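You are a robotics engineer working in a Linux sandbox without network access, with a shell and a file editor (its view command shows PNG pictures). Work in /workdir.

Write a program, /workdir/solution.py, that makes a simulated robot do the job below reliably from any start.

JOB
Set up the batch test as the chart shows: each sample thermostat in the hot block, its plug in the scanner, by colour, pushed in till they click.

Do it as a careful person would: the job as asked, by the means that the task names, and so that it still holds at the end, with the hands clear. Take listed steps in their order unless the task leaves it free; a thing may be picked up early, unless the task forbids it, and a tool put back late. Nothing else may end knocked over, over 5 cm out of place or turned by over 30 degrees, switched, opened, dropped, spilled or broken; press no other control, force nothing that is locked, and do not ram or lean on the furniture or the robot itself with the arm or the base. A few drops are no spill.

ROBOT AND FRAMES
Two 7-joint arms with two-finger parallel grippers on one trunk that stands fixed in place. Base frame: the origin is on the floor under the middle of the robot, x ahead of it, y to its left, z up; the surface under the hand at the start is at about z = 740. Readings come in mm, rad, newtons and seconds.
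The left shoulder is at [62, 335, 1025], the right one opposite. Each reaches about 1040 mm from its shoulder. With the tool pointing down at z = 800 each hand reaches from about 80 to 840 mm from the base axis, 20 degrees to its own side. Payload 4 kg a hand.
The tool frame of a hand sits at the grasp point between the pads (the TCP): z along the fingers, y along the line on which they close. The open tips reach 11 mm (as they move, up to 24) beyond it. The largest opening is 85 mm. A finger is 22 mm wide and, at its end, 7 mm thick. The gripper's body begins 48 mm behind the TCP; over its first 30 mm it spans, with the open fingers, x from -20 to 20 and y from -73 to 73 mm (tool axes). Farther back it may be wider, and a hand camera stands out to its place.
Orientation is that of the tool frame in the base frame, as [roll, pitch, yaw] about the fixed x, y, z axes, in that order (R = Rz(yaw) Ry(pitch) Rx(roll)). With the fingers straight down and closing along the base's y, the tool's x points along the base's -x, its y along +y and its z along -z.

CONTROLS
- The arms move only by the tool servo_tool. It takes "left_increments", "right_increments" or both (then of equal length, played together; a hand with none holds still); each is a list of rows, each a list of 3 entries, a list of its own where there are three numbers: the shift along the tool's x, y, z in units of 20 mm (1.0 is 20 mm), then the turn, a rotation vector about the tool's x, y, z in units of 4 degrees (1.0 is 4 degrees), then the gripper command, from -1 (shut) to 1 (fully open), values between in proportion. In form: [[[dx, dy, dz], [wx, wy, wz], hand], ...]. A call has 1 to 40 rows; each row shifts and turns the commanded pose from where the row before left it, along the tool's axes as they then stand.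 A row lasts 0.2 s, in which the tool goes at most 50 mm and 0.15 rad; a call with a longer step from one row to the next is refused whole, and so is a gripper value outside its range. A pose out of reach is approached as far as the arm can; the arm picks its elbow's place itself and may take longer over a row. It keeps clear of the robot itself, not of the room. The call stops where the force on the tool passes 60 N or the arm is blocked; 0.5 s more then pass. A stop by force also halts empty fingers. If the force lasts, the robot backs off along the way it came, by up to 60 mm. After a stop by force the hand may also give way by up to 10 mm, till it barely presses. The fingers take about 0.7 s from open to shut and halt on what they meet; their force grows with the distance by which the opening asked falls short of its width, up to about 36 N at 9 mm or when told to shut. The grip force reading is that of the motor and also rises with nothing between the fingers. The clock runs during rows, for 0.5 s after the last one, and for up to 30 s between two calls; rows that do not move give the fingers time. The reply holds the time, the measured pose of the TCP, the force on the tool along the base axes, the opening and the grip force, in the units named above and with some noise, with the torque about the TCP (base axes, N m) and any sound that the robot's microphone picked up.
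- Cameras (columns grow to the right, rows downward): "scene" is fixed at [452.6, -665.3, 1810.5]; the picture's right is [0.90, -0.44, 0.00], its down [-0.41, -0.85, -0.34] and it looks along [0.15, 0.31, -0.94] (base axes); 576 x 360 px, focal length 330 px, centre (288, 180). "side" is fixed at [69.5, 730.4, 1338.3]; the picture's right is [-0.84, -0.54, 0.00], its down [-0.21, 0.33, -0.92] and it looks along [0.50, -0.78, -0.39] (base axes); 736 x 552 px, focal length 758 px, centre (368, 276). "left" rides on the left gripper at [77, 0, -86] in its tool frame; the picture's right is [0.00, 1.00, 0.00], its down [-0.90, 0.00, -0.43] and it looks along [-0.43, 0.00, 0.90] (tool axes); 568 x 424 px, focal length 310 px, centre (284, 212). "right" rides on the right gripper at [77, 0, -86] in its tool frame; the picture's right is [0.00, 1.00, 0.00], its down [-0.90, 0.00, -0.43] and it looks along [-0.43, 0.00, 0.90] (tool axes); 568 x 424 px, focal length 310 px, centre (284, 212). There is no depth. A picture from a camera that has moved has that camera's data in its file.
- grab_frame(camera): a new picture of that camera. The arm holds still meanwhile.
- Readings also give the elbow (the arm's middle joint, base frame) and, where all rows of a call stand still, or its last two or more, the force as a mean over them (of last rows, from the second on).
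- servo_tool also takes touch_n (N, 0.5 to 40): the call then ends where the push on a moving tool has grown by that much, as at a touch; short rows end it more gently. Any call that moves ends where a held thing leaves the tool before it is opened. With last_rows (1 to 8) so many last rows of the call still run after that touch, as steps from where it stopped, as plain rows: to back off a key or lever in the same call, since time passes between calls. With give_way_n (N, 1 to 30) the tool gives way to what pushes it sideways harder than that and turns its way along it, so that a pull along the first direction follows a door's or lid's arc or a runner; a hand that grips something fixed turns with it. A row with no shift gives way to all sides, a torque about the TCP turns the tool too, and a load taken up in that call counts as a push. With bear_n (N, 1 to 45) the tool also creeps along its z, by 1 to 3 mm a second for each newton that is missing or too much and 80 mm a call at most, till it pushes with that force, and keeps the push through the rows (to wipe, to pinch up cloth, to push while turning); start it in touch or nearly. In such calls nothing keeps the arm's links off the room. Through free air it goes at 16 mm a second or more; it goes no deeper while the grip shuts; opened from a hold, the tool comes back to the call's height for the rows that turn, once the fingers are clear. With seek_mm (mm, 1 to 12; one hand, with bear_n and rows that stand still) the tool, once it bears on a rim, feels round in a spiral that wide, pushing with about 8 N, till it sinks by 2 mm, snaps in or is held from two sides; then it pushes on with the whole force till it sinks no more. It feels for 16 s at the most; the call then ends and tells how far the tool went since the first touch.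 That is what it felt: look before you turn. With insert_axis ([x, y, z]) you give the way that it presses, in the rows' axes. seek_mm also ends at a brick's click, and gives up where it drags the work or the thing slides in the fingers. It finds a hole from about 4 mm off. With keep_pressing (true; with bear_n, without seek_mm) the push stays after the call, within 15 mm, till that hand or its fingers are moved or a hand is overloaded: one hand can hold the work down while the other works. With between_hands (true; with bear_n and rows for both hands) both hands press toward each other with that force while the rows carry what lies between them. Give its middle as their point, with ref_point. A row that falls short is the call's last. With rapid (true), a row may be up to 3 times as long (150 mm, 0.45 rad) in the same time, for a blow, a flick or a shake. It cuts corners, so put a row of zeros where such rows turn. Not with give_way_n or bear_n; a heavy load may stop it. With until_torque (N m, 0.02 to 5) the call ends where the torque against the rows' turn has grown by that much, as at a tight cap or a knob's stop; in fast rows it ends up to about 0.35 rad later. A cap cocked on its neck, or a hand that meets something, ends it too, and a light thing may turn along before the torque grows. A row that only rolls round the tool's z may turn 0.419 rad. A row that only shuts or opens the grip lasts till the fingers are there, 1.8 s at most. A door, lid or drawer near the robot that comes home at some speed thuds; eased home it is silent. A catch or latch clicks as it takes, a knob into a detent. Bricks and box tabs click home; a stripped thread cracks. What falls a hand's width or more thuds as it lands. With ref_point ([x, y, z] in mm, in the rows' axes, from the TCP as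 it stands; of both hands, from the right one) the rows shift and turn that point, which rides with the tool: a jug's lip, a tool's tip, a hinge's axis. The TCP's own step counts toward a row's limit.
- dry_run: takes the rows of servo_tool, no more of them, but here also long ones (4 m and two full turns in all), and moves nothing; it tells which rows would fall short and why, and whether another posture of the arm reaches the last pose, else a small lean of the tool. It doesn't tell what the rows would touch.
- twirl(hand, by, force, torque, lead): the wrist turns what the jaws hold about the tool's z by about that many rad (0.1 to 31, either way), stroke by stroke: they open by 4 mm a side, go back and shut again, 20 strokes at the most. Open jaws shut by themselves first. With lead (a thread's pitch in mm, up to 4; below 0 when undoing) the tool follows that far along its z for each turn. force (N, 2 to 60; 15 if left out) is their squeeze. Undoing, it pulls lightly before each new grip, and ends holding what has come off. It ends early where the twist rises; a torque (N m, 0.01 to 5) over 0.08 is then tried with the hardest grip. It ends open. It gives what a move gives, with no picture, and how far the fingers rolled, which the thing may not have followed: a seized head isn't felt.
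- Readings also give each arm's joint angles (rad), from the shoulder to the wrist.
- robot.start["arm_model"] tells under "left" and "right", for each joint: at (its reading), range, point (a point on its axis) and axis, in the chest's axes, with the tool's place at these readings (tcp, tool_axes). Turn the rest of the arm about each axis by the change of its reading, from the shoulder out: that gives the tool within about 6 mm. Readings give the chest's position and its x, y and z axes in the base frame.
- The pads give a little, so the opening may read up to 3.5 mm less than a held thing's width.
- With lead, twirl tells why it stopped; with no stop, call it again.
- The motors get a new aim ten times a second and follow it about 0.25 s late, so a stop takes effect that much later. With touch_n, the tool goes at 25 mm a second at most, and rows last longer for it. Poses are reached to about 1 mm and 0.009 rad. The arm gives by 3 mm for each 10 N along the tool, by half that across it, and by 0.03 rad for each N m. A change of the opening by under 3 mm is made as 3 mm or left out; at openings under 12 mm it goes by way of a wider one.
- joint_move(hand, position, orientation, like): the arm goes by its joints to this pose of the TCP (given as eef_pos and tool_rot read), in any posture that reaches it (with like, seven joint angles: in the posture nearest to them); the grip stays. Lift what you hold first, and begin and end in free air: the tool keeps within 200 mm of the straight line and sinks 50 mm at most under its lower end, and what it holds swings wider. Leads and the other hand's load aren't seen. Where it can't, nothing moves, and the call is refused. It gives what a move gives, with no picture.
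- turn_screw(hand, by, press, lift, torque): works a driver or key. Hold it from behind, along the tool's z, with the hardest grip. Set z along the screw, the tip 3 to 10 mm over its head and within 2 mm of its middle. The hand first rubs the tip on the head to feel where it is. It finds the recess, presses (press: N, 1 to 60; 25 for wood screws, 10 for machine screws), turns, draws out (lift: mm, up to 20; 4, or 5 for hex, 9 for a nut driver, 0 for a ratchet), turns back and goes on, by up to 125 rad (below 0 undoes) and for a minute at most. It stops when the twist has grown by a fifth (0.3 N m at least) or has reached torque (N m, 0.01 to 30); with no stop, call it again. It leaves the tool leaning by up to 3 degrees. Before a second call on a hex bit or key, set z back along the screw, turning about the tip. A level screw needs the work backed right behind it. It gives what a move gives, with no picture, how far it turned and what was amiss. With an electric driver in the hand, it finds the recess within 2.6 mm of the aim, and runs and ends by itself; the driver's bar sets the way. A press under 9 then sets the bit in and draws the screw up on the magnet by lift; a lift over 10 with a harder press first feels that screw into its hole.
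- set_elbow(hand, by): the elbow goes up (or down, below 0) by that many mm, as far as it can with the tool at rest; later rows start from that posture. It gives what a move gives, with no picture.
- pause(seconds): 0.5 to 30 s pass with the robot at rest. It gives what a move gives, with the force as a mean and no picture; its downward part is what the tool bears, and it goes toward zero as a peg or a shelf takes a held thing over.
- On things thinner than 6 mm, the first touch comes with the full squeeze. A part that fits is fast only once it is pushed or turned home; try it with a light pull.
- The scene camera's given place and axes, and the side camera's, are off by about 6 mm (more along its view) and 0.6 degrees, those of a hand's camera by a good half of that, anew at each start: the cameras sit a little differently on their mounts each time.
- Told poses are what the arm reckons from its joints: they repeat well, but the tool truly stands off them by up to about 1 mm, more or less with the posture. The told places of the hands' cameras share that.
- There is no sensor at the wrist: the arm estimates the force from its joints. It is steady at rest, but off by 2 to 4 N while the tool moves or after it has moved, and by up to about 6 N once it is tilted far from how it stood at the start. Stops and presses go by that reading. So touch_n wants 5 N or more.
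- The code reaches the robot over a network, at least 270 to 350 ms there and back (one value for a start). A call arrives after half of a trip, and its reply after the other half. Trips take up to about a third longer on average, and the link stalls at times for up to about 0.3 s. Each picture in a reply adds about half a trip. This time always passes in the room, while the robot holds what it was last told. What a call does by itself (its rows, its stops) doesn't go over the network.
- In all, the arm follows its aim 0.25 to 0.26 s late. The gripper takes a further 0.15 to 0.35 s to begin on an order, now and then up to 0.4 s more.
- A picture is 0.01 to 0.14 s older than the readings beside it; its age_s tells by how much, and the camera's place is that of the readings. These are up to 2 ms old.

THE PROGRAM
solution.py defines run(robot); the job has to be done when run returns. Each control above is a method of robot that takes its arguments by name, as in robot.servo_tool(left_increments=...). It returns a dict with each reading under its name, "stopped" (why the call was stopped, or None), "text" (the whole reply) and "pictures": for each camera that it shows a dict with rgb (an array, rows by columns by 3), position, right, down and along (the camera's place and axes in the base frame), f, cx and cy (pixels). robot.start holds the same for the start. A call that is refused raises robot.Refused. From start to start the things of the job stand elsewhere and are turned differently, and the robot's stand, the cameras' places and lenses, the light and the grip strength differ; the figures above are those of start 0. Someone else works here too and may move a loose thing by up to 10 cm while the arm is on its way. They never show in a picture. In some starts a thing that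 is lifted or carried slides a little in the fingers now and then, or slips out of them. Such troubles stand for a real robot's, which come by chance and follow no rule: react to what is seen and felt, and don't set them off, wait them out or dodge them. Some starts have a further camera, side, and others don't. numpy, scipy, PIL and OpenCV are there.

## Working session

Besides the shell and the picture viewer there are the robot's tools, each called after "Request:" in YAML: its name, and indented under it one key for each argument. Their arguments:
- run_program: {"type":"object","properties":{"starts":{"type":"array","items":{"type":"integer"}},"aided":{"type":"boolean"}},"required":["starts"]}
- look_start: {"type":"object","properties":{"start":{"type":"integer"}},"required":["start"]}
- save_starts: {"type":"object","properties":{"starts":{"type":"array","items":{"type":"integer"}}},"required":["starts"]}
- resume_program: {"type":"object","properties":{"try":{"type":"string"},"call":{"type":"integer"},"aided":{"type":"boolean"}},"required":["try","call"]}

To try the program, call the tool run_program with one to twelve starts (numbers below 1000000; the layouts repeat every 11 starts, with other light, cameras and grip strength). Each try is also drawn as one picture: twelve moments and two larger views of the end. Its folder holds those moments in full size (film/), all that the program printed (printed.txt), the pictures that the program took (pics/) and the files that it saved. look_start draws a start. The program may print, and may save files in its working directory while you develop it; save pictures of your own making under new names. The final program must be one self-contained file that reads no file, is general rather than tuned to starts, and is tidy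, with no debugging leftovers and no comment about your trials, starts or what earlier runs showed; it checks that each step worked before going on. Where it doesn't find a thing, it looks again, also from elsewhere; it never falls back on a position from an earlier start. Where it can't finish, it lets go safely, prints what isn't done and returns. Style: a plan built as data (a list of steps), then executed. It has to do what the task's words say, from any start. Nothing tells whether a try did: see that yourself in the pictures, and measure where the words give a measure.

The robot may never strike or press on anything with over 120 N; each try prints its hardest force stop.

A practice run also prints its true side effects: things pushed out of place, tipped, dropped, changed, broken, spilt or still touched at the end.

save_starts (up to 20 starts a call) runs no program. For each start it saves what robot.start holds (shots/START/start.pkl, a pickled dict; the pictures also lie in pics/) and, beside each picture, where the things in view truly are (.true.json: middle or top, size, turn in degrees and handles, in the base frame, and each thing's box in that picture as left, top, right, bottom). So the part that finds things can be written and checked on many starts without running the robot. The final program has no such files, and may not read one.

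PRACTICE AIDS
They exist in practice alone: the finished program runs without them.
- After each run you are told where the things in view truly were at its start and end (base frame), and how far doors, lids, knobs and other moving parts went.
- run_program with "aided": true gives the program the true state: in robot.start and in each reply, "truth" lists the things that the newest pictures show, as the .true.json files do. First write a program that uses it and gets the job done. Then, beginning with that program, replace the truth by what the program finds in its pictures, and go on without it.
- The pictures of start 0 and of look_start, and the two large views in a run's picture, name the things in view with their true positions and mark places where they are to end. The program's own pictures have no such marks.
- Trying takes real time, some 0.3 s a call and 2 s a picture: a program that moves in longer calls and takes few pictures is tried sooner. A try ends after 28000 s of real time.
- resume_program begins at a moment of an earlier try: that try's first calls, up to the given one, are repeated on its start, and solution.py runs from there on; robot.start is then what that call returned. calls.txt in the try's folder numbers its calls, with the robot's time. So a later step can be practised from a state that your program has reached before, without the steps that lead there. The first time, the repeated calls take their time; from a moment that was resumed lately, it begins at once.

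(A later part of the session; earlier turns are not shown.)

```bash
cd /workdir && cat src/p5_job.py
```

```text
# ----------------------------------------------------------------------------- doing the job

SAFE_HEIGHT = BENCH_HEIGHT + 150
SURVEY_SPOTS = (-110 - 20j, -110 - 300j, -70 - 530j, 90 - 530j, -70 + 240j, 90 + 250j)
ANY_SIDE = (0, 0.6, -0.6, 1.2, -1.2)
PUSH_LIMIT = 48.0
SEATED = -1.8              # an end that stands farther out of its socket than this is not home


def view_of(target, distance, heading, tilt):
    """The tool's pose from which its camera sees a place just ahead of the fingers."""
    rotation = hand_down(heading, tilt)
    sight = rotation @ rot(1, 0.15) @ CAMERA_LOOK
    return frame(target - distance * sight - rotation @ CAMERA_MOUNT, rotation)


def parking_place(hand):
    side = 1 if hand == "left" else -1
    return frame((330, side * 600, 1060), hand_down(side * 0.4, 0))


class Job:
    """The actions that the plan is made of."""

    def __init__(self, robot):
        self.robot, self.bench = robot, None
        self.arms = {hand: Arm(robot, hand) for hand in HANDS}
        self.mounts = {hand: np.zeros(6) for hand in HANDS}
        self.views, self.calibrated, self.parked, self.working = [], set(), set(), "right"
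        self.tried = {name: [] for name in NAMES}
        self.pushed_home, self.done = set(), set()

    # ------------------------------------------------------------------ getting about

    def hands(self):
        """Both hands, the one at work first."""
        return sorted(HANDS, key=lambda hand: hand != self.working)

    def travel(self, hand, pose):
        """Bring an empty hand to a pose, over the top of everything, with the other one out of the way."""
        for other in HANDS:
            if other != hand:
                self.park(other)
        self.parked.discard(hand)
        self.working = hand
        self.fly(self.arms[hand], pose)
        return self.arms[hand]

    def fly(self, arm, pose):
        def raised(low):
            high = shifted(low, (0, 0, max(0, SAFE_HEIGHT - low[2, 3])))
            return [high, shifted(high, -max(0, self.bench.point(low).real) * self.bench.panels["plug"][:3, 0])]

        arm.ask_opening(FULL_OPENING)
        leaving, arriving = raised(arm.aim), raised(pose)[::-1] + [pose]
        short = np.linalg.norm(pose[:2, 3] - arm.aim[:2, 3]) < 60 and self.bench.hand_room(between([arm.aim, pose], 20, 0.2), FULL_OPENING) > 5
        way = [pose] if short else leaving + arriving
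        if not arm.can_follow(way) or arm.move(*way):
            arm.move(*raised(arm.aim))
            arm.swing_to(arriving[0] if in_reach(arm.hand, arriving[:1]) else arriving[1])
            stopped = arm.move(*arriving[1:])
            if stopped:
                raise Trouble(f"the {arm.hand} hand did not get to its place: {stopped}")

    def park(self, hand):
        if hand not in self.parked:
            if self.bench is None:
                self.arms[hand].swing_to(parking_place(hand))
            else:
                self.fly(self.arms[hand], parking_place(hand))
            self.parked.add(hand)

    def stand_clear(self):
        for hand in HANDS:
            self.park(hand)

    # ------------------------------------------------------------------ looking

    def find_boxes(self):
        """Place the boxes roughly from whichever cameras show them, then closely with a hand's camera."""
        self.stand_clear()
        cameras = self.robot.start["pictures"]
        pictures = [Picture(data) for data in cameras.values()]
        pictures += [Picture(self.robot.grab_frame(camera=camera)["pictures"][camera]) for camera in cameras if camera not in HANDS]
        for _, hot_block in guess_station(pictures):
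            self.bench, self.views = Planner(hot_block), []
            try:
                return self.calibrate(min(HANDS, key=lambda hand: np.linalg.norm(self.bench.panels["plug"][:3, 3] - SHOULDERS[hand])))
            except Trouble:
                self.stand_clear()
        raise Trouble("the hot block and the scanner are not to be seen")

    def calibrate(self, hand):
        """Measure the boxes' places, and how the hand's camera sits, from several sides."""
        if hand in self.calibrated:
            return
        bench = self.bench
        kinds = sorted(KINDS, key=lambda kind: np.linalg.norm(bench.panels[kind][:3, 3] - SHOULDERS[hand]))
        for kind in kinds[:1] if self.calibrated else kinds:
            panel = bench.panels[kind]
            for swing, tilts in ((55, (30, 45)), (20, (55, 45)), (-20, (55, 45)), (-55, (30, 45)), (0, (15, 25, 35))):
                poses = [view_of(apply(panel, (0, y, 80)), 200, yaw_of(panel) + np.radians(swing), np.radians(tilt))
                         for y in (0, 50, -50) for tilt in tilts]
                pose = next((pose for pose in poses if in_reach(hand, [pose])), None)
                if pose is not None and (kind == kinds[0] or abs(swing) == 20):
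                    self.views.append((hand, self.travel(hand, pose).picture()))
        panels, mounts = bench.panels, self.mounts
        for search in (16, 6, 3):
            panels, mounts, marks, misfit = adjust_station(self.views, panels, mounts, search)
        print(" calibration", hand, marks, round(misfit, 2), np.round(mounts[hand], 1), [np.round([*panel[:3, 3], np.degrees(yaw_of(panel))], 2) for panel in panels.values()])  # dev
        if misfit > 0.8 or min(marks.values()) < 8:
            raise Trouble("the labels of the boxes are not where they were expected")
        bench.panels, self.mounts = panels, mounts
        self.calibrated.add(hand)

    def picture_from(self, hand, pose):
        self.calibrate(hand)
        return self.travel(hand, pose).picture().correct(self.mounts[hand])

    def picture_of(self, target, distance, swings, tilts, hands=None):
        """A picture of a place by the first of these hands that can get a clear sight of it, or None."""
        heading = yaw_of(self.bench.panels["thermostat"])
        hands = hands or sorted(HANDS, key=lambda hand: np.linalg.norm(target - SHOULDERS[hand]) - 150 * (hand == self.working))
        for hand, tilt, swing in itertools.product(hands, tilts, swings):
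            pose = view_of(target, distance, heading + swing, np.radians(tilt))
            if in_reach(hand, [pose]) and self.bench.hand_room([pose], FULL_OPENING) > 15 and self.bench.in_sight(pose, target):
                return self.picture_from(hand, pose)
        return None

    def look_at(self, point, distance, swings=ANY_SIDE, hands=None):
        """Look down on a point of the plan view; returns the loose ends that are seen well."""
        picture = self.picture_of(self.bench.place(point)[:3, 3], distance, swings, (20, 30, 10, 40, 50), hands)
        return self.bench.note(picture) if picture else {}

    def survey(self):
        """Map the leads."""
        for spot in SURVEY_SPOTS:
            self.look_at(spot, 300)

    def search(self, name):
        """Look for a loose end: from several sides where its cord leads, then all over the bench."""
        bench = self.bench
        for swings in (ANY_SIDE, (1.0, 1.5), (-1.0, -1.5)):
            if name not in bench.ends and bench.pose_of(partner(name)) is not None:
                chain = bench.course(name)[0]
                tip = off_boxes(next((point for point in chain[1:] if inland(point) > 0), chain[-1]))
                self.look_at(tip + 10 * np.exp(1j * np.angle(tip - complex(500, -BOX_SPACING / 2))), 250, swings)
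                if name not in bench.ends and inland(chain[0]) < -20 and inland(bench.course(name)[0][0]) < -20:
                    return         # it hangs over the edge
        for spot in SURVEY_SPOTS:
            if name not in bench.ends:
                self.look_at(spot, 280)

    def depths(self, kind, colours, swings=(0, 0.25, -0.25)):
        """How far the ends of these colours stand out of their sockets (below 0); None for an empty socket."""
        sockets = {colour: self.bench.socket((colour, kind)) for colour in colours}
        target = np.mean([apply(socket, (-15, 0, 12)) for socket in sockets.values()], axis=0)
        picture = self.picture_of(target, 185, swings, (30, 25, 35, 40))
        if picture is None:
            raise Trouble(f"no hand can look at the {BOXES[kind].name}")
        marks, pixels = find_marks(picture, self.bench.panels[kind], kind, 5)
        if len(marks) > 2:         # the labels show by how much the hand truly stands off its reading
            picture.centre += np.median(pixels - picture.project(apply(self.bench.panels[kind], marks)), axis=0)
        print(" marks", len(marks), picture.centre)  # dev
        self.bench.note(picture)
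        scene = Scene(picture, self.bench.panels["thermostat"])
        fits = {colour: scene.slide_fit((colour, kind), socket, -13, 3) for colour, socket in sockets.items()}
        print(" depths", kind, {colour: (float(depth), round(float(score), 2)) for colour, (depth, score) in fits.items()})  # dev
        return {colour: depth if score > 0.13 else None for colour, (depth, score) in fits.items()}

    def depth(self, name):
        """The same for one end; a bad result is checked from another side."""
        for swings in ((0, 0.25, -0.25), (0.4, -0.4, 0)):
            depth = self.depths(name[1], name[:1], swings)[name[0]]
            if depth is not None and depth > SEATED:
                break
        return depth

    # ------------------------------------------------------------------ handling a lead

    def confirm(self, move, fussy):
        """Look closely at what a move is to grip.  Returns the move brought up to date, or None if it no longer fits."""
        bench, name, grip, by_cord = self.bench, move.name, move.grip, move.action == "draw"
        hover, was, point = shifted(grip.tool, (0, 0, HOVER)), bench.ends.get(name), bench.point(grip.held)
        clutter = bench.clutter(bench.things_near(point, name, by_cord), grip)
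        if bench.in_sight(hover, apply(grip.held, corners((-8, 8), (-8, 8), (2,))) if by_cord else end_corners(was.pose, name[1])):
            seen = bench.note(self.picture_from(move.hand, hover))
        else:
            seen = self.look_at(bench.point(grip.held, -10), 200, ANY_SIDE + (1.8, -1.8), [move.hand])
        if by_cord:
            cord = bench.cords([name[0]])
            gap = nearest(point, cord)
            if gap > 12:
                return None
            change = bench.place(cord[np.abs(cord - point) < gap + 2].mean()) @ inverse(bench.place(point))
        elif name in seen:
            change = seen[name].pose @ inverse(was.pose)
            if abs(bench.point(seen[name].pose, -PIVOT) - bench.point(was.pose, -PIVOT)) > 12 or abs(yaw_of(change)) > 0.25:
                return None
        else:
            bench.ends.pop(name, None)
            self.look_at(bench.point(was.pose), 280)
            self.search(name)
            return None
        grip = grip._replace(tool=change @ grip.tool, held=change @ grip.held)
        if fussy and bench.clutter(bench.things_near(point, name, by_cord), grip) > clutter + 2:
            return None
        return move._replace(grip=grip) if bench.hand_room([grip.tool], grip.opening) > 2 else None

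    def line_up(self, name):
        """Choose the next move for an end and hover over it, once a look has confirmed it."""
        self.search(name)
        for attempt in range(6):
            move = self.bench.next_move(name, self.hands(), self.tried[name])
            if move is None:
                raise Trouble("no hand can get at it" if name in self.bench.ends else "it is nowhere to be seen")
            print(" ", name, "plan", move.hand, move.action, np.round(self.bench.point(move.grip.held)), "heading %.0f" % np.degrees(self.bench.heading(move.grip.tool)), "tilt %.0f" % np.degrees(np.arccos(-move.grip.tool[2, 2])), "opening %.0f cost %.1f route %.2f" % (move.grip.opening, move.grip.cost, move.route.cost), np.round([self.bench.point(p) for p in move.route.poses[1:-1]][:3]), "z %.0f" % (move.route.poses[1][2, 3] - 740))  # dev
            move = self.confirm(move, fussy=attempt < 3)
            if move is not None:
                hover = shifted(move.grip.tool, (0, 0, HOVER))
                arm = self.arms[move.hand]
                if np.linalg.norm(arm.aim[:3, 3] - hover[:3, 3]) > 20 or np.linalg.norm(turn_between(arm.aim, hover)) > 0.3:
                    self.travel(move.hand, hover)
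                way = [move.grip.tool] + carried(move.grip, move.route.poses)
                if not arm.can_follow(way):
                    arm.swing_to(hover)
                if arm.can_follow(way):
                    return move
                self.tried[name].append(move.action)
        raise Trouble("it does not stay in sight and in reach")

    def come_down(self, arm, tool):
        """Lower the open fingers to a pose, by touch for the last part of the way."""
        stopped = arm.move(shifted(tool, (0, 0, 16)), step=15)
        for _ in range(3):
            if not stopped and np.linalg.norm(arm.pose[:3, 3] - tool[:3, 3]) > 1.3:
                arm.aim = arm.pose
                stopped = arm.move(tool, step=4, touch_n=8)
        if arm.pose[2, 3] > tool[2, 3] + 3.5:
            raise Trouble("the fingers met something on the way down")

    def shut_on(self, arm, grip):
        arm.set_opening(grip.opening)
        self.come_down(arm, grip.tool)
        arm.set_opening(0)

    def pinch(self, arm, grip):
        """Shut the fingers on a cord.  One that sinks into the pads may cling to them, so it is taken anew."""
        self.shut_on(arm, grip)
        for along in (5, -5, 9):
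            if arm.opening < 0.6:
                arm.set_opening(16)
                self.come_down(arm, shifted(grip.tool, along * grip.held[:3, 0]))
                arm.set_opening(0)
                print("  pinched anew", arm.opening)  # dev

    def let_go(self, arm, opening):
        """Open the fingers and draw them back and up."""
        arm.set_opening(opening)
        back = arm.aim @ frame((0, 0, -15))
        arm.move(back, shifted(back, (0, 0, 60)), step=15)

    def relay(self, move, take, least, most):
        """Take hold, see that the opening is between two limits, go along the move's route, and let go."""
        arm, way = self.arms[move.hand], carried(move.grip, move.route.poses)
        try:
            take(arm, move.grip)
            if not least <= arm.opening < most:
                raise Trouble(f"the fingers shut to {arm.opening:.1f} mm")
            stopped = arm.move(*way[:-1], step=10, touch_n=9)
            print("  relaid", stopped, arm.opening, arm.force)  # dev
            if not stopped:
                arm.move(way[-1], step=5, touch_n=7)
                self.bench.foresee(move.name, move.route.chain)
        finally:
            self.let_go(arm, max(arm.opening + 12, 16))
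            self.look_at(move.route.chain[2], 280)
        if stopped:
            raise Trouble(f"moving it to a better place: {stopped}")

    def draw(self, move):
        """Pinch the cord and pull it, so that the end trails to a free place."""
        self.relay(move, self.pinch, -np.inf, 7)

    def shift(self, move):
        """Lift an end a little by its body and lay it in a free place."""
        self.relay(move, self.shut_on, 8, move.grip.width + 3)

    def pick_up(self, arm, name, grip):
        """Grip an end by its body.  Returns the grip as it came out."""
        self.shut_on(arm, grip)
        if not -2.7 < arm.opening - SHAPES[name[1]].width < 1.5:
            raise Trouble(f"the fingers shut to {arm.opening:.1f} mm on it")
        aside = (inverse(arm.pose) @ grip.held)[1, 3]
        return grip._replace(tool=shifted(arm.pose, aside * arm.pose[:3, 1]))

    def carry(self, arm, name, grip, poses):
        """Lead a held end through poses, then look whether it has slid.  Returns the grip as it is now."""
        for part in (poses[:1], poses[1:]):
            stopped = arm.move(*carried(grip, part), step=20, turn=0.1)
            if stopped or arm.opening < 6:
                raise Trouble(f"carrying it: {stopped or 'it slipped out'}")
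        scene = Scene(arm.picture().correct(self.mounts[arm.hand]), self.bench.panels["thermostat"])
        ahead, score = scene.slide_fit(name, arm.pose @ inverse(grip.tool) @ grip.held, -12, 12)
        print("  in hand", ahead, round(score, 2), arm.opening, arm.force)  # dev
        return grip._replace(held=grip.held @ frame((ahead, 0, 0))) if score > 0.1 and abs(ahead) > 1.5 else grip

    def press(self, arm, axis, home, rim):
        """Push toward the tool's pose home, in short steps that give way sideways: a step past the click,
        or till it goes no farther.  Returns how far the tool got past home (below 0: short of it)."""
        past_click = False
        for _ in range(22):
            depth, force = axis[:3, 0] @ (arm.pose[:3, 3] - home[:3, 3]), axis[:3, :3].T @ arm.force
            print("   push", np.round(axis[:3, :3].T @ (arm.pose[:3, 3] - home[:3, 3]), 1), np.round(force, 1), arm.opening, arm.clicked)  # dev
            if past_click or depth > 3 or -force[0] > (20 if depth < rim else PUSH_LIMIT):
                break
            past_click = arm.clicked
            ease = np.sign(force[1:]) * np.maximum(np.abs(force[1:]) - 2, 0) / 5
            arm.move(shifted(arm.aim, axis[:3, :3] @ (3, *np.clip(ease, -1.5, 1.5))), step=2, loaded=True)
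        arm.move(arm.pose, step=5, loaded=True)
        return depth

    def insert(self, arm, name, grip):
        """Push the held end into its socket, feeling for the socket if the nose meets its rim."""
        socket, nose = self.bench.socket(name), SHAPES[name[1]].nose
        home, = carried(grip, [socket @ frame((0, 0, 0.3))])
        stopped = arm.move(shifted(home, -(nose + APPROACH_GAP) * socket[:3, 0]), step=10)
        if stopped:
            raise Trouble(f"bringing it before its socket: {stopped}")
        arm.clicked = False
        arm.move(shifted(home, -(nose + 2) * socket[:3, 0]), step=3)
        arm.move(shifted(home, -(nose - 4) * socket[:3, 0]), step=2, loaded=True)
        if self.press(arm, socket, home, 2.5 - nose) < 2.5 - nose and not arm.clicked:
            arm.seek(socket[:3, 0])
            if socket[:3, 0] @ (arm.pose[:3, 3] - home[:3, 3]) < 4 - nose and not arm.clicked:
                raise Trouble("its nose did not find the socket")

    def put_down(self, arm, grip):
        """Lay whatever the fingers hold on the bench, away from the panels."""
        pose = arm.pose @ inverse(grip.tool) @ grip.held
        point, height = self.bench.point(pose), pose[2, 3] - BENCH_HEIGHT
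        if arm.opening > 6 and height > 15:
            if off_boxes(point + 90) != point + 90 and point.real < 15:
                point = complex(-120, point.imag)
            arm.move(*carried(grip, [self.bench.place(point, z, self.bench.heading(pose)) for z in (height, 22)]), step=15)
            arm.move(shifted(arm.aim, (0, 0, -15)), step=4, touch_n=6)
        return point

    def take_home(self, move):
        """Carry an end to its socket and push it in."""
        arm, name, grip = self.arms[move.hand], move.name, move.grip
        try:
            grip = self.pick_up(arm, name, grip)
            grip = self.carry(arm, name, grip, move.route.poses[:-1])
            self.insert(arm, name, grip)
        except Trouble:
            point = self.put_down(arm, grip)
            self.let_go(arm, max(arm.opening + 8, grip.opening))
            del self.bench.ends[name]
            self.look_at(point, 280)
            raise
        if arm.clicked:
            self.pushed_home.add(name)
        self.let_go(arm, SHAPES[name[1]].width + 10)
        del self.bench.ends[name]
        self.bench.plugged.add(name)
        self.bench.foresee(name, move.route.chain)

    def push_from_behind(self, name, depth):
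        """Shut the fingers round the boot of an end that stands in its socket, and push on the back of its body."""
        socket, shape = self.bench.socket(name), SHAPES[name[1]]
        for hand, tilt in itertools.product(self.hands(), np.radians((20, 30, 40))):
            home = fingers_at(socket, -shape.length, -1 - 22 * np.sin(tilt), tilt, 6)
            start = shifted(home, (depth - 2.5) * socket[:3, 0])
            if in_reach(hand, [shifted(start, (0, 0, HOVER)), start, shifted(home, 15 * socket[:3, 0])]):
                self.calibrate(hand)
                arm = self.travel(hand, shifted(start, (0, 0, HOVER)))
                arm.clicked = False
                arm.set_opening(26)
                if not (arm.move(shifted(start, (0, 0, 25)), step=15) or arm.move(start, step=4, touch_n=8)):
                    arm.set_opening(4)
                    if self.press(arm, socket, home, -99) > -3 or arm.clicked:
                        self.pushed_home.add(name)
                self.let_go(arm, 24)
                return
        raise Trouble("no hand can get behind it")

    # ------------------------------------------------------------------ the steps for a lead

    def perform(self, move):
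        self.tried[move.name].append(move.action)
        getattr(self, move.action)(move)

    def connect(self, colour):
        """Size up a lead; returns the steps that free its ends or plug them in, in the better order."""
        names = [(colour, kind) for kind in KINDS]
        for name in names:
            self.search(name)
        if all(name not in self.bench.ends for name in names):
            raise Trouble("the lead is nowhere to be seen")
        for name in names:
            move = self.bench.next_move(name, self.hands(), self.tried[name])
            if move is not None and move.action == "draw" and self.tried[name].count("free") < 3:
                self.tried[name].append("free")
                return [Step("free", (name,)), Step("connect", (colour,))]
        return [Step("plug_in", (name,)) for name in sorted(names, key=lambda name: self.bench.awkwardness(name, self.hands()))]

    def free(self, name):
        """Draw an end by its cord while the other one is still loose, if a closer look bears out the need."""
        move = self.line_up(name)
        if move.action == "draw":
            self.perform(move)

    def plug_in(self, name):
        """Get one end into its socket, so that it is heard to click and seen to be home."""
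        for _ in range(4):
            if name not in self.bench.plugged:
                self.perform(self.line_up(name))
        if name not in self.bench.plugged:
            raise Trouble("it could not be brought to where a hand can take it")
        for pushes in range(3):
            depth = self.depth(name)
            if depth is None:
                self.bench.plugged.remove(name)
                self.pushed_home.discard(name)
                raise Trouble("it did not stay in its socket")
            if name in self.pushed_home and depth > SEATED - 0.5 * pushes:
                self.done.add(name)
                return
            if pushes < 2:
                self.push_from_behind(name, depth)
        raise Trouble("it does not go home")

    def inspect(self):
        """See that every end is home; returns the steps that put the others right."""
        for kind in KINDS:
            for colour, depth in self.depths(kind, COLOURS).items():
                if (colour, kind) in self.done and (depth is None or depth < SEATED):
                    print("INSPECT", colour, kind, depth)  # dev
                    self.done.remove((colour, kind))
        return [Step("plug_in", (name,)) for name in NAMES if name not in self.done]


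# ----------------------------------------------------------------------------- the plan

Step = namedtuple("Step", "action arguments failures", defaults=((), 0))
ATTEMPTS = 3


def make_plan():
    return ([Step("find_boxes"), Step("survey")]
            + [Step("connect", (colour,)) for colour in COLOURS]
            + [Step("inspect"), Step("inspect"), Step("stand_clear")])


def take_next(plan, job):
    """The next step.  The leads may be connected in any order, so the one that suits best goes first."""
    leads = list(itertools.takewhile(lambda step: step.action == "connect", plan))
    step = min(leads, key=lambda step: job.bench.untimeliness(*step.arguments), default=plan[0])
    print(" order", step, [(s.arguments[0][0], round(float(job.bench.untimeliness(*s.arguments)), 2)) for s in leads])  # dev
    plan.remove(step)
    return step


def run(robot):
    job, plan = Job(robot), make_plan()
    while plan:
        step = take_next(plan, job)
        try:
            plan[:0] = getattr(job, step.action)(*step.arguments) or []
        except (Trouble, robot.Refused) as trouble:
            print(f"{step.action} {' '.join(np.ravel(step.arguments))}: {trouble}")
            if step.failures + 1 < ATTEMPTS:
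                plan.insert(0, step._replace(failures=step.failures + 1))
            elif step.action == "find_boxes":
                plan = plan[-1:]
    missing = [" ".join(name) for name in NAMES if name not in job.done]
    print("Not done: " + ", ".join(missing) if missing else "All twelve ends are plugged in.")
```

```bash
cd /workdir && cat src/p1_vision.py src/p2_ends.py
```

```text
# ----------------------------------------------------------------------------- pictures

class Picture:
    """A camera picture with its place; pictures of a hand camera also keep the hand's state."""

    def __init__(self, data, tool=None, opening=None):
        self.rgb = np.asarray(data["rgb"])[..., :3].astype(np.float32)
        u, _, vt = np.linalg.svd(np.column_stack([data["right"], data["down"], data["along"]]))
        self.told = frame(data["position"], u @ vt)
        self.pose = self.told
        self.focal, self.centre = float(data["f"]), np.array([data["cx"], data["cy"]]) - 0.5
        self.tool, self.opening = tool, opening
        self.size = np.array(self.rgb.shape[1::-1])

    def correct(self, mount_error):
        """Allow for the camera's mounting error (shift in mm, then turn in mrad)."""
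        self.pose = self.told @ frame(mount_error[:3], Rotation.from_rotvec(mount_error[3:] / 1000).as_matrix())
        return self

    def project(self, points):
        local = (np.asarray(points, float) - self.pose[:3, 3]) @ self.pose[:3, :3]
        return self.centre + self.focal * local[..., :2] / np.maximum(local[..., 2:], 5.0)

    def on_level(self, pixels, z):
        """Where the rays through these pixels meet the height z."""
        flat = (np.asarray(pixels, float) - self.centre) / self.focal
        rays = flat @ self.pose[:3, :2].T + self.pose[:3, 2]
        return self.pose[:3, 3] + rays * (z - self.pose[2, 3]) / np.minimum(rays[..., 2:], -0.05)

    def inside(self, pixels, margin=0):
        return np.all((pixels >= margin) & (pixels <= self.size - 1 - margin), axis=-1)

    def silhouette(self, parts, grow=0):
        """Mask of the pixels that convex parts, given in the base frame, cover."""
        mask = np.zeros(self.rgb.shape[:2], np.uint8)
        for part in parts:
            a, b = np.triu_indices(len(part), 1)
            points = np.vstack([part[a] + (part[b] - part[a]) * s for s in np.linspace(0, 1, 9)])
            points = points[(points - self.pose[:3, 3]) @ self.pose[:3, 2] > 10]
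            if len(points) > 2:
                cv2.fillConvexPoly(mask, cv2.convexHull(self.project(points).round().astype(np.int32)), 1)
        return cv2.dilate(mask, np.ones((2 * grow + 1, 2 * grow + 1), np.uint8)) > 0

    def finger_mask(self, grow=3):
        if self.tool is None:
            return np.zeros(self.rgb.shape[:2], bool)
        return self.silhouette([apply(self.tool, part) for part in finger_parts(self.opening)], grow)


def sample(image, pixels):
    """Bilinear values of an image at an array of (column, row) places; 0 outside of it."""
    flat = pixels.reshape(-1, pixels.shape[-2], 2).astype(np.float32)
    return cv2.remap(image, flat, None, cv2.INTER_LINEAR).reshape(pixels.shape[:-1] + image.shape[2:])


def ramp(values, low, high):
    return np.clip((values - low) / (high - low), 0, 1)


def surface_maps(picture):
    """How much each pixel looks like each paint or material, from 0 to 1."""
    rgb = cv2.GaussianBlur(picture.rgb, (0, 0), 0.7) + 3.0
    red, green, blue = rgb[::3, ::3].reshape(-1, 3).T
    greenish = (green > 1.08 * red) & (green > 1.03 * blue) & (green < 1.7 * red) & (green > 45)
    pixels = rgb[::3, ::3].reshape(-1, 3)[greenish]
    if len(pixels) < 200:
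        pixels = np.array([[110.0, 137.0, 113.0]])
    bench = np.median(pixels[pixels[:, 1] >= np.percentile(pixels[:, 1], 55)], axis=0)
    ratio = rgb / bench
    tint = ratio / ratio.sum(2, keepdims=True) - 1 / 3
    brightness = ratio.mean(2)

    plain = ((np.linalg.norm(tint, axis=2) < 0.022) & (brightness > 0.55) & (brightness < 1.3)).astype(np.float32)
    small = cv2.GaussianBlur(np.dstack([plain, plain * brightness])[::4, ::4].astype(np.float32), (0, 0), 7)
    light = brightness / cv2.resize((small[..., 1] + 0.01) / (small[..., 0] + 0.01), tuple(picture.size))

    maps = {}
    for colour in COLOURS[:5]:
        paint = np.array(TINTS[colour])
        share = tint @ paint / (paint @ paint)
        stray = np.linalg.norm(tint - share[..., None] * paint, axis=2)
        maps[colour] = ramp(share, 0.25, 0.65) * ramp(stray - 0.035 * np.clip(share, 0, 1.5), 0.045, 0.015)
        maps[colour] *= ramp(light, 0.18, 0.3)
    grey = np.array(TINTS["grey"])
    colourless = ramp(np.linalg.norm(tint - grey, axis=2), 0.1, 0.06)
    greyness = ramp(tint @ grey / (grey @ grey), 0.25, 0.65) * colourless
    maps["metal"] = np.maximum(greyness * ramp(light, 0.3, 0.45), colourless * ramp(light, 1.2, 1.4))
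    maps["white"] = colourless * ramp(light + 0.35 * greyness, 1.15, 1.5)
    maps["black"] = ramp(light, 0.62, 0.38) * ramp(np.linalg.norm(tint - grey, axis=2), 0.2, 0.12)
    maps["brown"] = ramp(light, 0.95, 0.7) * ramp(tint[..., 0], 0.03, 0.07)
    maps["brass"] = ramp(tint[..., 0] - tint[..., 2], 0.08, 0.2) * ramp(tint[..., 1], -0.08, -0.04)
    maps["dark"] = ramp(light, 0.85, 0.55)
    maps["bench"] = ramp(np.linalg.norm(tint, axis=2), 0.04, 0.02)
    return {name: values.astype(np.float32) for name, values in maps.items()}


def blobs(mask, least):
    count, _, stats, centres = cv2.connectedComponentsWithStats(mask.astype(np.uint8))
    return centres[1:count][stats[1:count, cv2.CC_STAT_AREA] >= least]


# ----------------------------------------------------------------------------- finding the boxes

def both_panels(hot_block):
    return {"thermostat": hot_block, "plug": hot_block @ frame((0, -BOX_SPACING, 0))}


def station_marks():
    """Telltale spots of the two boxes in the hot block's panel frame, by what they look like."""
    marks = {colour: [] for colour in COLOURS[:5]}
    for kind, panel in both_panels(np.eye(4)).items():
        for colour in marks:
            y = socket_frame(panel, kind, colour)[1, 3]
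            marks[colour] += [(11, y + dy, BOX_HEIGHT) for dy in (-7, 0, 7)] + [(0, y + 9, LABEL_HEIGHT)]
    marks["yellow"] += [(36, y, BOX_HEIGHT) for y in (-30, 0, 30)]
    marks["metal"] = [(36, y, BOX_HEIGHT) for y in (-110, -75, 75, 110)]
    marks["dark"] = [(72, -BOX_SPACING + y, BOX_HEIGHT) for y in (-70, 70)]
    marks["bench"] = [(-70, y, 0) for y in (80, -30, -140, -250, -360)] + [(40, 215, 0), (40, -490, 0)]
    return {name: np.array(points, float) for name, points in marks.items()}


def guess_station(pictures):
    """Rough places of the hot block's panel as (score, frame), best first, from its colour labels."""
    marks, all_maps = station_marks(), [surface_maps(picture) for picture in pictures]
    guesses = []
    for picture, maps in zip(pictures, all_maps):
        spots = {i: picture.on_level(blobs(maps[COLOURS[i]] > 0.5, 4), BENCH_HEIGHT + BOX_HEIGHT)[:, :2]
                 for i in range(5)}
        for (i, j), kind in itertools.product(itertools.combinations(range(5), 2), KINDS):
            pitch = BOXES[kind].pitch
            for a, b in itertools.product(spots[i], spots[j]):
                if j - i > 1 and abs(np.hypot(*(a - b)) / (pitch * (j - i)) - 1) < 0.12:
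                    yaw = np.arctan2(*(a - b)[::-1]) - np.pi / 2
                    y = (2.5 - (i + j) / 2) * pitch - (kind == "plug") * BOX_SPACING
                    guesses.append(level_frame(*(a + b) / 2, BENCH_HEIGHT, yaw) @ frame((-11, -y, 0)))
    guesses = [guess for guess in guesses if 350 < np.hypot(*guess[:2, 3]) < 1100 and guess[:3, 0] @ guess[:3, 3] > 0]
    if not guesses:
        return []
    poses, scores = np.array(guesses), np.zeros(len(guesses))
    for picture, maps in zip(pictures, all_maps):
        for name, points in marks.items():
            world = np.einsum("gij,pj->gpi", poses[:, :3, :3], points) + poses[:, None, :3, 3]
            evidence = cv2.dilate(maps[name], np.ones((3, 3), np.uint8))
            scores += sample(evidence, picture.project(world)).sum(1) * (0.3 if name == "bench" else 1.0)
    best = []
    for k in np.argsort(-scores):
        if all(np.linalg.norm(poses[k, :3, 3] - other[:3, 3]) > 60 for _, other in best):
            best.append((scores[k], poses[k]))
    return best[:4]


def panel_patch(picture, centre, half_width, half_height, scale):
    """The picture as seen square to a panel, round a frame that lies in it."""
    right, down = np.meshgrid(np.arange(-half_width * scale, half_width * scale + 1) / scale,
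                              np.arange(-half_height * scale, half_height * scale + 1) / scale)
    points = apply(centre, np.dstack([np.zeros_like(right), -right, -down]))
    return sample(picture.rgb, picture.project(points))


def find_mark(picture, centre, mark, search):
    """The pixel at the middle of a label or an empty socket expected near a frame, or None."""
    scale = 3
    half_width, half_height = {"label": (17, 14), "top label": (17, 10), "thermostat": (12, 7), "plug": (7, 7)}[mark]
    patch = panel_patch(picture, centre, half_width + search, half_height + search, scale)
    x, y = np.abs(np.meshgrid(np.arange(-half_width * scale, half_width * scale + 1) / scale,
                              np.arange(-half_height * scale, half_height * scale + 1) / scale))
    if mark not in KINDS:
        outside = np.maximum(x - half_width, y - half_height) + 3.2
        patch = cv2.GaussianBlur(patch, (0, 0), 1)
        edges = (cv2.Sobel(patch, -1, 1, 0) ** 2 + cv2.Sobel(patch, -1, 0, 1) ** 2).sum(2) ** 0.25
        match = cv2.matchTemplate(edges, np.exp(-outside ** 2 / 1.3).astype(np.float32), cv2.TM_CCOEFF_NORMED,
                                  mask=(outside > -2).astype(np.float32))
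    else:
        outside = np.maximum(x - 8.7, y - 4.0) if mark == "thermostat" else np.hypot(x, y) - 3.3
        match = cv2.matchTemplate(patch.mean(2), ramp(outside, -0.4, 0.4).astype(np.float32), cv2.TM_CCOEFF_NORMED)
    match = np.nan_to_num(match, posinf=0, neginf=0)
    row, column = np.unravel_index(match.argmax(), match.shape)
    at_border = min(row, column) == 0 or max(row, column) == len(match) - 1
    if at_border or match[row, column] < (0.85 if mark in KINDS else 0.68):
        return None
    offsets = []
    for index, (a, b, c) in ((column, match[row, column - 1:column + 2]), (row, match[row - 1:row + 2, column])):
        offsets.append((index + 0.5 * (a - c) / min(a - 2 * b + c, -1e-9)) / scale - search)
    return picture.project(apply(centre, (0, -offsets[0], -offsets[1])))


def find_marks(picture, panel, kind, search):
    """The labels and empty sockets of one box in a picture, as (points in the panel, pixels)."""
    points, pixels, hidden = [], [], picture.finger_mask(grow=12)
    marks = {kind: np.eye(4), "label": frame((0.4, 0, LABEL_HEIGHT - SOCKET_HEIGHT)),
             "top label": frame((11, 0, BOX_HEIGHT - SOCKET_HEIGHT), rot(1, np.pi / 2))}
    for colour, mark in itertools.product(COLOURS, marks):
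        local = socket_frame(np.eye(4), kind, colour) @ marks[mark]
        centre = panel @ local
        sight, expected = centre[:3, 3] - picture.pose[:3, 3], picture.project(centre[:3, 3])
        distance = np.linalg.norm(sight)
        if distance > 450 or sight @ centre[:3, 0] < 0.4 * distance or not picture.inside(expected, 20):
            continue
        pixel = None if hidden[int(expected[1]), int(expected[0])] else find_mark(picture, centre, mark, search)
        if pixel is not None:
            points.append(local[:3, 3])
            pixels.append(pixel)
    return np.reshape(points, (-1, 3)), np.reshape(pixels, (-1, 2))


def adjust_station(views, panels, mounts, search):
    """Fit the panels' places and the cameras' mounting errors to pictures given as (hand, picture).

    Returns the new panels, the new errors, the marks found on each box and the misfit in pixels."""
    seen = [(hand, picture, kind) + find_marks(picture.correct(mounts[hand]), panels[kind], kind, search)
            for hand, picture in views for kind in KINDS]
    seen = [entry for entry in seen if len(entry[3]) >= 3]
    counts = {kind: sum(len(entry[3]) for entry in seen if entry[2] == kind) for kind in KINDS}
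    if not seen:
        return panels, mounts, counts, np.inf

    def unpack(x):
        hot_block = panels["thermostat"] @ level_frame(*x[:3], x[3] / 200)
        scanner = both_panels(hot_block)["plug"] @ level_frame(x[4], x[5], 0, x[6] / 200)
        return {"thermostat": hot_block, "plug": scanner}, {"left": x[7:13], "right": x[13:19]}

    def misfit(x):
        new_panels, new_mounts = unpack(x)
        errors = [(picture.correct(new_mounts[hand]).project(apply(new_panels[kind], points)) - pixels).ravel()
                  for hand, picture, kind, points, pixels in seen]
        height = (new_panels["plug"][2, 3] - BENCH_HEIGHT) / 0.2
        return np.concatenate([x[7:] / np.tile([4, 4, 4, 8, 8, 8], 2), x[4:7] / 20, [height]] + errors)

    fit = least_squares(misfit, np.concatenate([np.zeros(7), mounts["left"], mounts["right"]]), loss="soft_l1")
    return (*unpack(fit.x), counts, float(np.median(np.abs(misfit(fit.x)[16:]))))


# ----------------------------------------------------------------------------- finding the ends of the leads

End = namedtuple("End", "name pose score")


def block_surface(xs, half_width, half_height, step, faces="tlr"):
    """Points with outward normals on faces of a block: top, left, right, back, front."""
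    def spread(low, high):
        count = max(1, round((high - low) / step))
        return low + (np.arange(count) + 0.5) * (high - low) / count

    x, y, z = spread(*xs), spread(-half_width, half_width), spread(-half_height, half_height)
    layout = {"t": (corners(x, y, [half_height]), (0, 0, 1)), "l": (corners(x, [half_width], z), (0, 1, 0)),
              "r": (corners(x, [-half_width], z), (0, -1, 0)), "b": (corners([xs[0]], y, z), (-1, 0, 0)),
              "f": (corners([xs[1]], y, z), (1, 0, 0))}
    return np.vstack([np.hstack([layout[f][0], np.tile(layout[f][1], (len(layout[f][0]), 1))]) for f in faces])


def rod_surface(xs, radius, step):
    """Points with outward normals round a rod on the x axis."""
    x = np.arange(xs[0] + step / 2, xs[1], step)
    return np.array([(at, radius * np.sin(a), radius * np.cos(a), 0, np.sin(a), np.cos(a))
                     for at in x for a in np.radians((-90, -45, 0, 45, 90))])


def surround(xs, half_width, half_height, step):
    """Points just outside the two long sides of a block; those count that face the camera."""
    x, y = np.arange(xs[0] + step / 2, xs[1], step), half_width + 2.5
    return np.array([(at, side * y, -facing * half_height, 0, facing * side, 0.15)
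                     for at in x for side in (1, -1) for facing in (1, -1)])


def end_model(kind, step):
    """An end's look as a list of (surface, weight, points with normals); "paint" is its colour."""
    if kind == "plug":
        body = block_surface((-24, 0), 6.5, 5.5, step, "tlrbf")
        body = body[(body[:, 3] == 0) | (np.hypot(body[:, 1], body[:, 2]) > 4)]
        return [("paint", 0.48, body), ("black", 0.17, rod_surface((-31, -24.5), 2.4, step)),
                ("cord", 0.1, rod_surface((-42, -32), 0.8, step)), ("metal", 0.05, rod_surface((2, 9), 1.6, step)),
                ("clear", 0.2, surround((-24, 0), 6.5, 5.5, step))]
    case = block_surface((-8.3, 0), 8.8, 4.8, step)
    on_plate = (case[:, 5] > 0) & (np.abs(case[:, 1]) < 5.5) & (np.abs(case[:, 0] + 3.2) < 2.5)
    case = np.vstack([case[~on_plate], block_surface((0, 12), 8, 3.5, step, "tlrf")])
    return [("paint", 0.34, block_surface((-16.8, -8.3), 9, 5, step)), ("metal", 0.2, case),
            ("brass", 0.08, block_surface((-4.8, -1.6), 4.5, 5, step, "t")),
            ("brown", 0.05, block_surface((-22, -20.3), 7.5, 4, step, "tb")),
            ("white", 0.08, rod_surface((-30, -23), 2.0, step)), ("cord", 0.1, rod_surface((-41, -31), 0.8, step)),
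            ("clear", 0.15, surround((-20, 10), 9, 5, step))]


COARSE_MODELS = {kind: end_model(kind, 3.5) for kind in KINDS}
FINE_MODELS = {kind: end_model(kind, 1.2) for kind in KINDS}


def box_corners(panel, kind, grow=0.0):
    box = BOXES[kind]
    return apply(panel, corners((-grow, box.depth + grow), (-box.half_width - grow, box.half_width + grow),
                                (0, BOX_HEIGHT + grow)))


def end_corners(pose, kind):
    """The corners of a block round an end, from its nose to its boot."""
    shape = SHAPES[kind]
    return apply(pose, corners((-BOOT - 1, shape.nose), (-shape.width / 2, shape.width / 2),
                               (-shape.height / 2, shape.height / 2)))


CELL = 1.5
GRID = np.dstack(np.meshgrid(np.arange(BENCH_FRONT - 70, 240, CELL), np.arange(BENCH_RIGHT - 60, 500, CELL), [0.0]))
PLAN_VIEW = GRID[..., 0] + 1j * GRID[..., 1]
BARE, UNSEEN = -1, -2      # a cell of the plan view holds one of these or the index of a cord's colour


class Scene:
    """What one picture shows; what the fingers and the given solids cover counts as unknown."""

    def __init__(self, picture, hot_block, solids=()):
        self.picture, self.hot_block = picture, hot_block
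        self.maps = surface_maps(picture)
        self.hidden = picture.finger_mask() | picture.silhouette(solids, 1)
        self.cache = {}

    def shows(self, points, reach):
        """Whether all these points are in plain view, and no farther from the camera than reach."""
        pixels = self.picture.project(points)
        return (self.picture.inside(pixels, 5).all() and sample(self.hidden.astype(np.float32), pixels).max() == 0
                and np.linalg.norm(points - self.picture.pose[:3, 3], axis=1).max() < reach)

    def evidence(self, surface, colour):
        """A map from -1 (not that surface) over 0 (unknown) to 1 (that surface)."""
        key = (surface, colour if surface in ("paint", "cord", "clear") else None)
        if key not in self.cache:
            paint = self.maps[colour]
            if surface == "cord":
                values = cv2.dilate(paint, np.ones((3, 3), np.uint8))
            elif surface == "clear":
                values = 1 - np.maximum(paint, self.maps["white"])
            else:
                values = paint if surface == "paint" else self.maps[surface]
            self.cache[key] = np.where(self.hidden, 0, 2 * values - 1).astype(np.float32)
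        return self.cache[key]

    def likeness(self, model, colour, poses):
        """How well an end at each of these poses explains the picture, 1 at best."""
        total = np.zeros(len(poses))
        turns, places = poses[:, :3, :3], poses[:, None, :3, 3]
        sight = self.picture.pose[:3, 3] - poses[:, :3, 3]
        sight = np.einsum("gi,gij->gj", sight / np.linalg.norm(sight, axis=1, keepdims=True), turns)
        for surface, weight, points in model:
            facing = np.maximum(sight @ points[:, 3:].T, 0) + 1e-6
            pixels = self.picture.project(points[:, :3] @ turns.transpose(0, 2, 1) + places)
            total += weight * (sample(self.evidence(surface, colour), pixels) * facing).sum(1) / facing.sum(1)
        return total

    def slide_fit(self, name, pose, low, high):
        """How far along its own axis an end lies from a pose, between two limits, and how well it fits there."""
        shifts = np.arange(low, high, 0.25)
        model = [part for part in FINE_MODELS[name[1]] if part[0] not in ("cord", "clear")]
        scores = self.likeness(model, name[0], np.array([pose @ frame((x, 0, 0)) for x in shifts]))
        return shifts[scores.argmax()], scores.max()

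    def fit_end(self, name, spot):
        """The best pose of an end on the bench whose painted part lies about at a spot."""
        colour, kind = name
        z = self.hot_block[2, 3] + SHAPES[kind].height / 2
        reach = (-8, -4, 0, 4, 8) if colour == "white" else (-3, 0, 3)
        tries = np.array([level_frame(*spot, z, yaw) for yaw in np.radians(np.arange(0, 360, 10))])
        tries = (tries[:, None] @ np.array([frame((12 + x, y, 0)) for x in reach for y in (-2, 0, 2)])).reshape(-1, 4, 4)
        scores = self.likeness(COARSE_MODELS[kind], colour, tries)
        if scores.max() < 0.25:
            return End(name, tries[0], 0.0)
        middle = tries[scores.argmax()] @ frame((-12, 0, 0))

        def pose(x):
            return middle @ level_frame(x[0], x[1], 0, x[2] / 15) @ frame((12, 0, 0))

        fit = minimize(lambda x: -self.likeness(FINE_MODELS[kind], colour, pose(x)[None])[0], np.zeros(3),
                       method="Nelder-Mead", options={"initial_simplex": np.vstack([np.zeros(3), 1.5 * np.eye(3)]),
                                                      "xatol": 0.1, "fatol": 0.002})
        return End(name, pose(fit.x), -fit.fun)

    def lies_over(self, colour, end):
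        """Whether something of this colour shows on top of an end."""
        surfaces = ("paint",) if colour == "white" else ("paint", "metal")
        points = np.vstack([points for surface, _, points in FINE_MODELS[end.name[1]] if surface in surfaces])
        top = points[(points[:, 5] == 1) & (np.abs(points[:, 1]) < SHAPES[end.name[1]].width / 2 - 1.5), :3]
        return np.sum(sample(self.maps[colour], self.picture.project(apply(end.pose, top))) > 0.5) > 5

    def from_above(self, values, height):
        """A map of the picture laid out on the plan view; 0 where it is hidden or far off."""
        if height not in self.cache:
            points = apply(self.hot_block, GRID + (0, 0, height))
            near = np.linalg.norm(points - self.picture.pose[:3, 3], axis=2) < 1.4 * self.picture.focal
            self.cache[height] = np.where(near[..., None], self.picture.project(points), -9)
        return sample((values * ~self.hidden).astype(np.float32), self.cache[height])

    def beside(self, ends):
        """Mask of the pixels that these ends leave free."""
        return ~self.picture.silhouette([end_corners(end.pose, end.name[1]) for end in ends], 2)

    def cords(self, ends):
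        """Which cells of the plan view the picture shows, and what each of them holds."""
        paints = np.array([self.from_above(self.maps[colour], 2.0) for colour in COLOURS])
        cells = np.where(paints.max(0) > 0.4, paints.argmax(0), BARE)
        cells[self.from_above(self.beside(ends), 2.0) < 0.9] = UNSEEN
        return self.from_above(np.ones(self.hidden.shape), 2.0) > 0.9, cells

    def painted_spots(self, values):
        """Places on the bench where a colour's map covers more than a cord's width."""
        paint = cv2.GaussianBlur(self.from_above(values, 9.0), (0, 0), 3.5 / CELL)
        peaks = (paint > 0.45) & (paint >= cv2.dilate(paint, np.ones((9, 9), np.uint8)))
        labels, count = ndimage.label(peaks)
        spots = [tuple(np.round(spot).astype(int)) for spot in ndimage.center_of_mass(peaks, labels, range(1, count + 1))]
        wide = cv2.blur(paint, (45, 45))
        spots = sorted((spot for spot in spots if wide[spot] < 0.45), key=lambda spot: wide[spot] - paint[spot])
        return [apply(self.hot_block, GRID[spot])[:2] for spot in spots[:14]]

    def find_ends(self, names):
        """Those of the named ends that lie on the bench in this picture, by name."""
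        ends = {}
        for _ in range(2):         # the second round parts ends of one colour that touch each other
            free = self.beside(ends.values())
            spots = {colour: self.painted_spots(self.maps[colour] * free) for colour in {name[0] for name in names}}
            for end in sorted((self.fit_end(name, spot) for name in names for spot in spots[name[0]]), key=lambda end: -end.score):
                gaps = [np.linalg.norm(apply(other.pose, (-8, 0, 0)) - apply(end.pose, (-8, 0, 0))) for other in ends.values()]
                if end.score > 0.42 and end.name not in ends and min(gaps, default=99) > 12:
                    ends[end.name] = end
            names = [name for name in names if name not in ends and partner(name) in ends]
        return ends


# ----------------------------------------------------------------------------- the cords

def cell_at(points):
    """Flat indices of the cells that points of the plan view lie in."""
    offsets = (np.asarray(points) - PLAN_VIEW[0, 0]) / CELL
    return np.ravel_multi_index(np.rint([offsets.imag, offsets.real]).astype(int), PLAN_VIEW.shape, mode="clip")


def neighbouring_cells():
    index = np.arange(PLAN_VIEW.size, dtype=np.int32).reshape(PLAN_VIEW.shape)
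    pairs = ((index[:-1], index[1:]), (index[:, :-1], index[:, 1:]),
             (index[:-1, :-1], index[1:, 1:]), (index[:-1, 1:], index[1:, :-1]))
    a, b = (np.concatenate([pair[k].ravel() for pair in pairs]) for k in (0, 1))
    return a, b, np.abs(PLAN_VIEW.flat[a] - PLAN_VIEW.flat[b])


NEIGHBOURS = neighbouring_cells()


def distances(points, others):
    """How far each of some points of the plan view is from the nearest of some others."""
    return np.abs(np.subtract.outer(np.ravel(points), np.ravel(others))).min(1, initial=999)


def nearest(points, others):
    return distances(points, others).min(initial=999)


def length_of(points):
    return np.abs(np.diff(points)).sum()


def evenly(points, count):
    """So many points, equally spaced along a line of points."""
    along = np.concatenate([[0], np.cumsum(np.abs(np.diff(points)))])
    return np.interp(np.linspace(0, along[-1], count), along, points)


def bending(points):
    links = np.diff(evenly(points, LINKS))
    return np.sum(np.angle(links[1:] * links[:-1].conj()) ** 2)


def cheapest_ways(cost, origin):
    """What it costs to get to each cell from a point, and a function that gives the way to a point."""
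    a, b, length = NEIGHBOURS
    graph = sparse.csr_matrix(((cost[a] + cost[b]) * length / 2, (a, b)), shape=(cost.size, cost.size))
    totals, previous = dijkstra(graph, directed=False, indices=cell_at(origin), return_predecessors=True)

    def way_to(point):
        way = [cell_at(point)]
        while previous[way[-1]] >= 0:
            way.append(previous[way[-1]])
        return PLAN_VIEW.flat[way[::-1]]

    return totals, way_to


def follow_cord(cells, colour, start, goal):
    """The points along a cord from a start to a goal; with no goal, to where the cord is lost to sight."""
    own = cells.ravel() == COLOURS.index(colour)
    cost = np.select([own, cells.ravel() == BARE], [0.15, 30.0], 4.0)
    totals, way_to = cheapest_ways(cost, start)
    joined = np.append(PLAN_VIEW.ravel()[own & (totals < 700)], start)
    if goal is None:
        return way_to(joined[totals[cell_at(joined)].argmax()])
    direct = way_to(goal)
    aside = distances(joined, direct)
    if length_of(direct) > 0.72 * LINK * LINKS or aside.max() < 15:
        return direct
    # That was a short cut where the cord crosses or touches itself: go out to the far bend and back by the other strand.
    out = way_to(joined[aside.argmax()])
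    cost[cell_at(joined[(distances(joined, out[:-5]) < 4) & (aside > 5)])] = 3.0
    way = evenly(np.append(out, cheapest_ways(cost, out[-1])[1](goal)), 240)
    crossings = np.argwhere(np.triu(np.abs(np.subtract.outer(way, way)) < 2.5, 30))
    return min([way] + [np.concatenate([way[:i], way[i:j][::-1], way[j:]]) for i, j in crossings], key=bending)


def off_boxes(point):
    """The nearest point of the plan view that is not under the boxes."""
    left, right = BOXES["thermostat"].half_width, -BOX_SPACING - BOXES["plug"].half_width
    if point.real < 0 or not right < point.imag < left:
        return point
    return point + min(-point.real, 1j * (left - point.imag), 1j * (right - point.imag), key=abs)


def inland(point):
    """How far a point of the plan view is from the bench's edges; below 0 beyond them."""
    return np.minimum(np.real(point) - BENCH_FRONT, np.imag(point) - BENCH_RIGHT)


def drag(chain, way, anchored):
    """The shapes that a chain takes on the bench while its first point is led along a way.

    Its last point is heavy: it follows only once the chain is taut, and never if it is anchored."""
    def led(points, first):
        shape = [complex(first)]
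        for follower in points[1:]:
            pull = shape[-1] - follower
            shape.append(off_boxes(shape[-1] - pull * link / abs(pull)) if abs(pull) > link else follower)
        return shape

    link, shapes = max(LINK, np.median(np.abs(np.diff(chain)))), [[complex(point) for point in chain]]
    for point in way:
        shape, tail = shapes[-1], shapes[-1][-1]
        for _ in range(4):
            shape = led(led(shape[::-1], tail)[::-1], point)
        shapes.append(shape[:-1] + [tail] if anchored or abs(shape[-1] - tail) < 7 else shape)
    return np.array(shapes)
```

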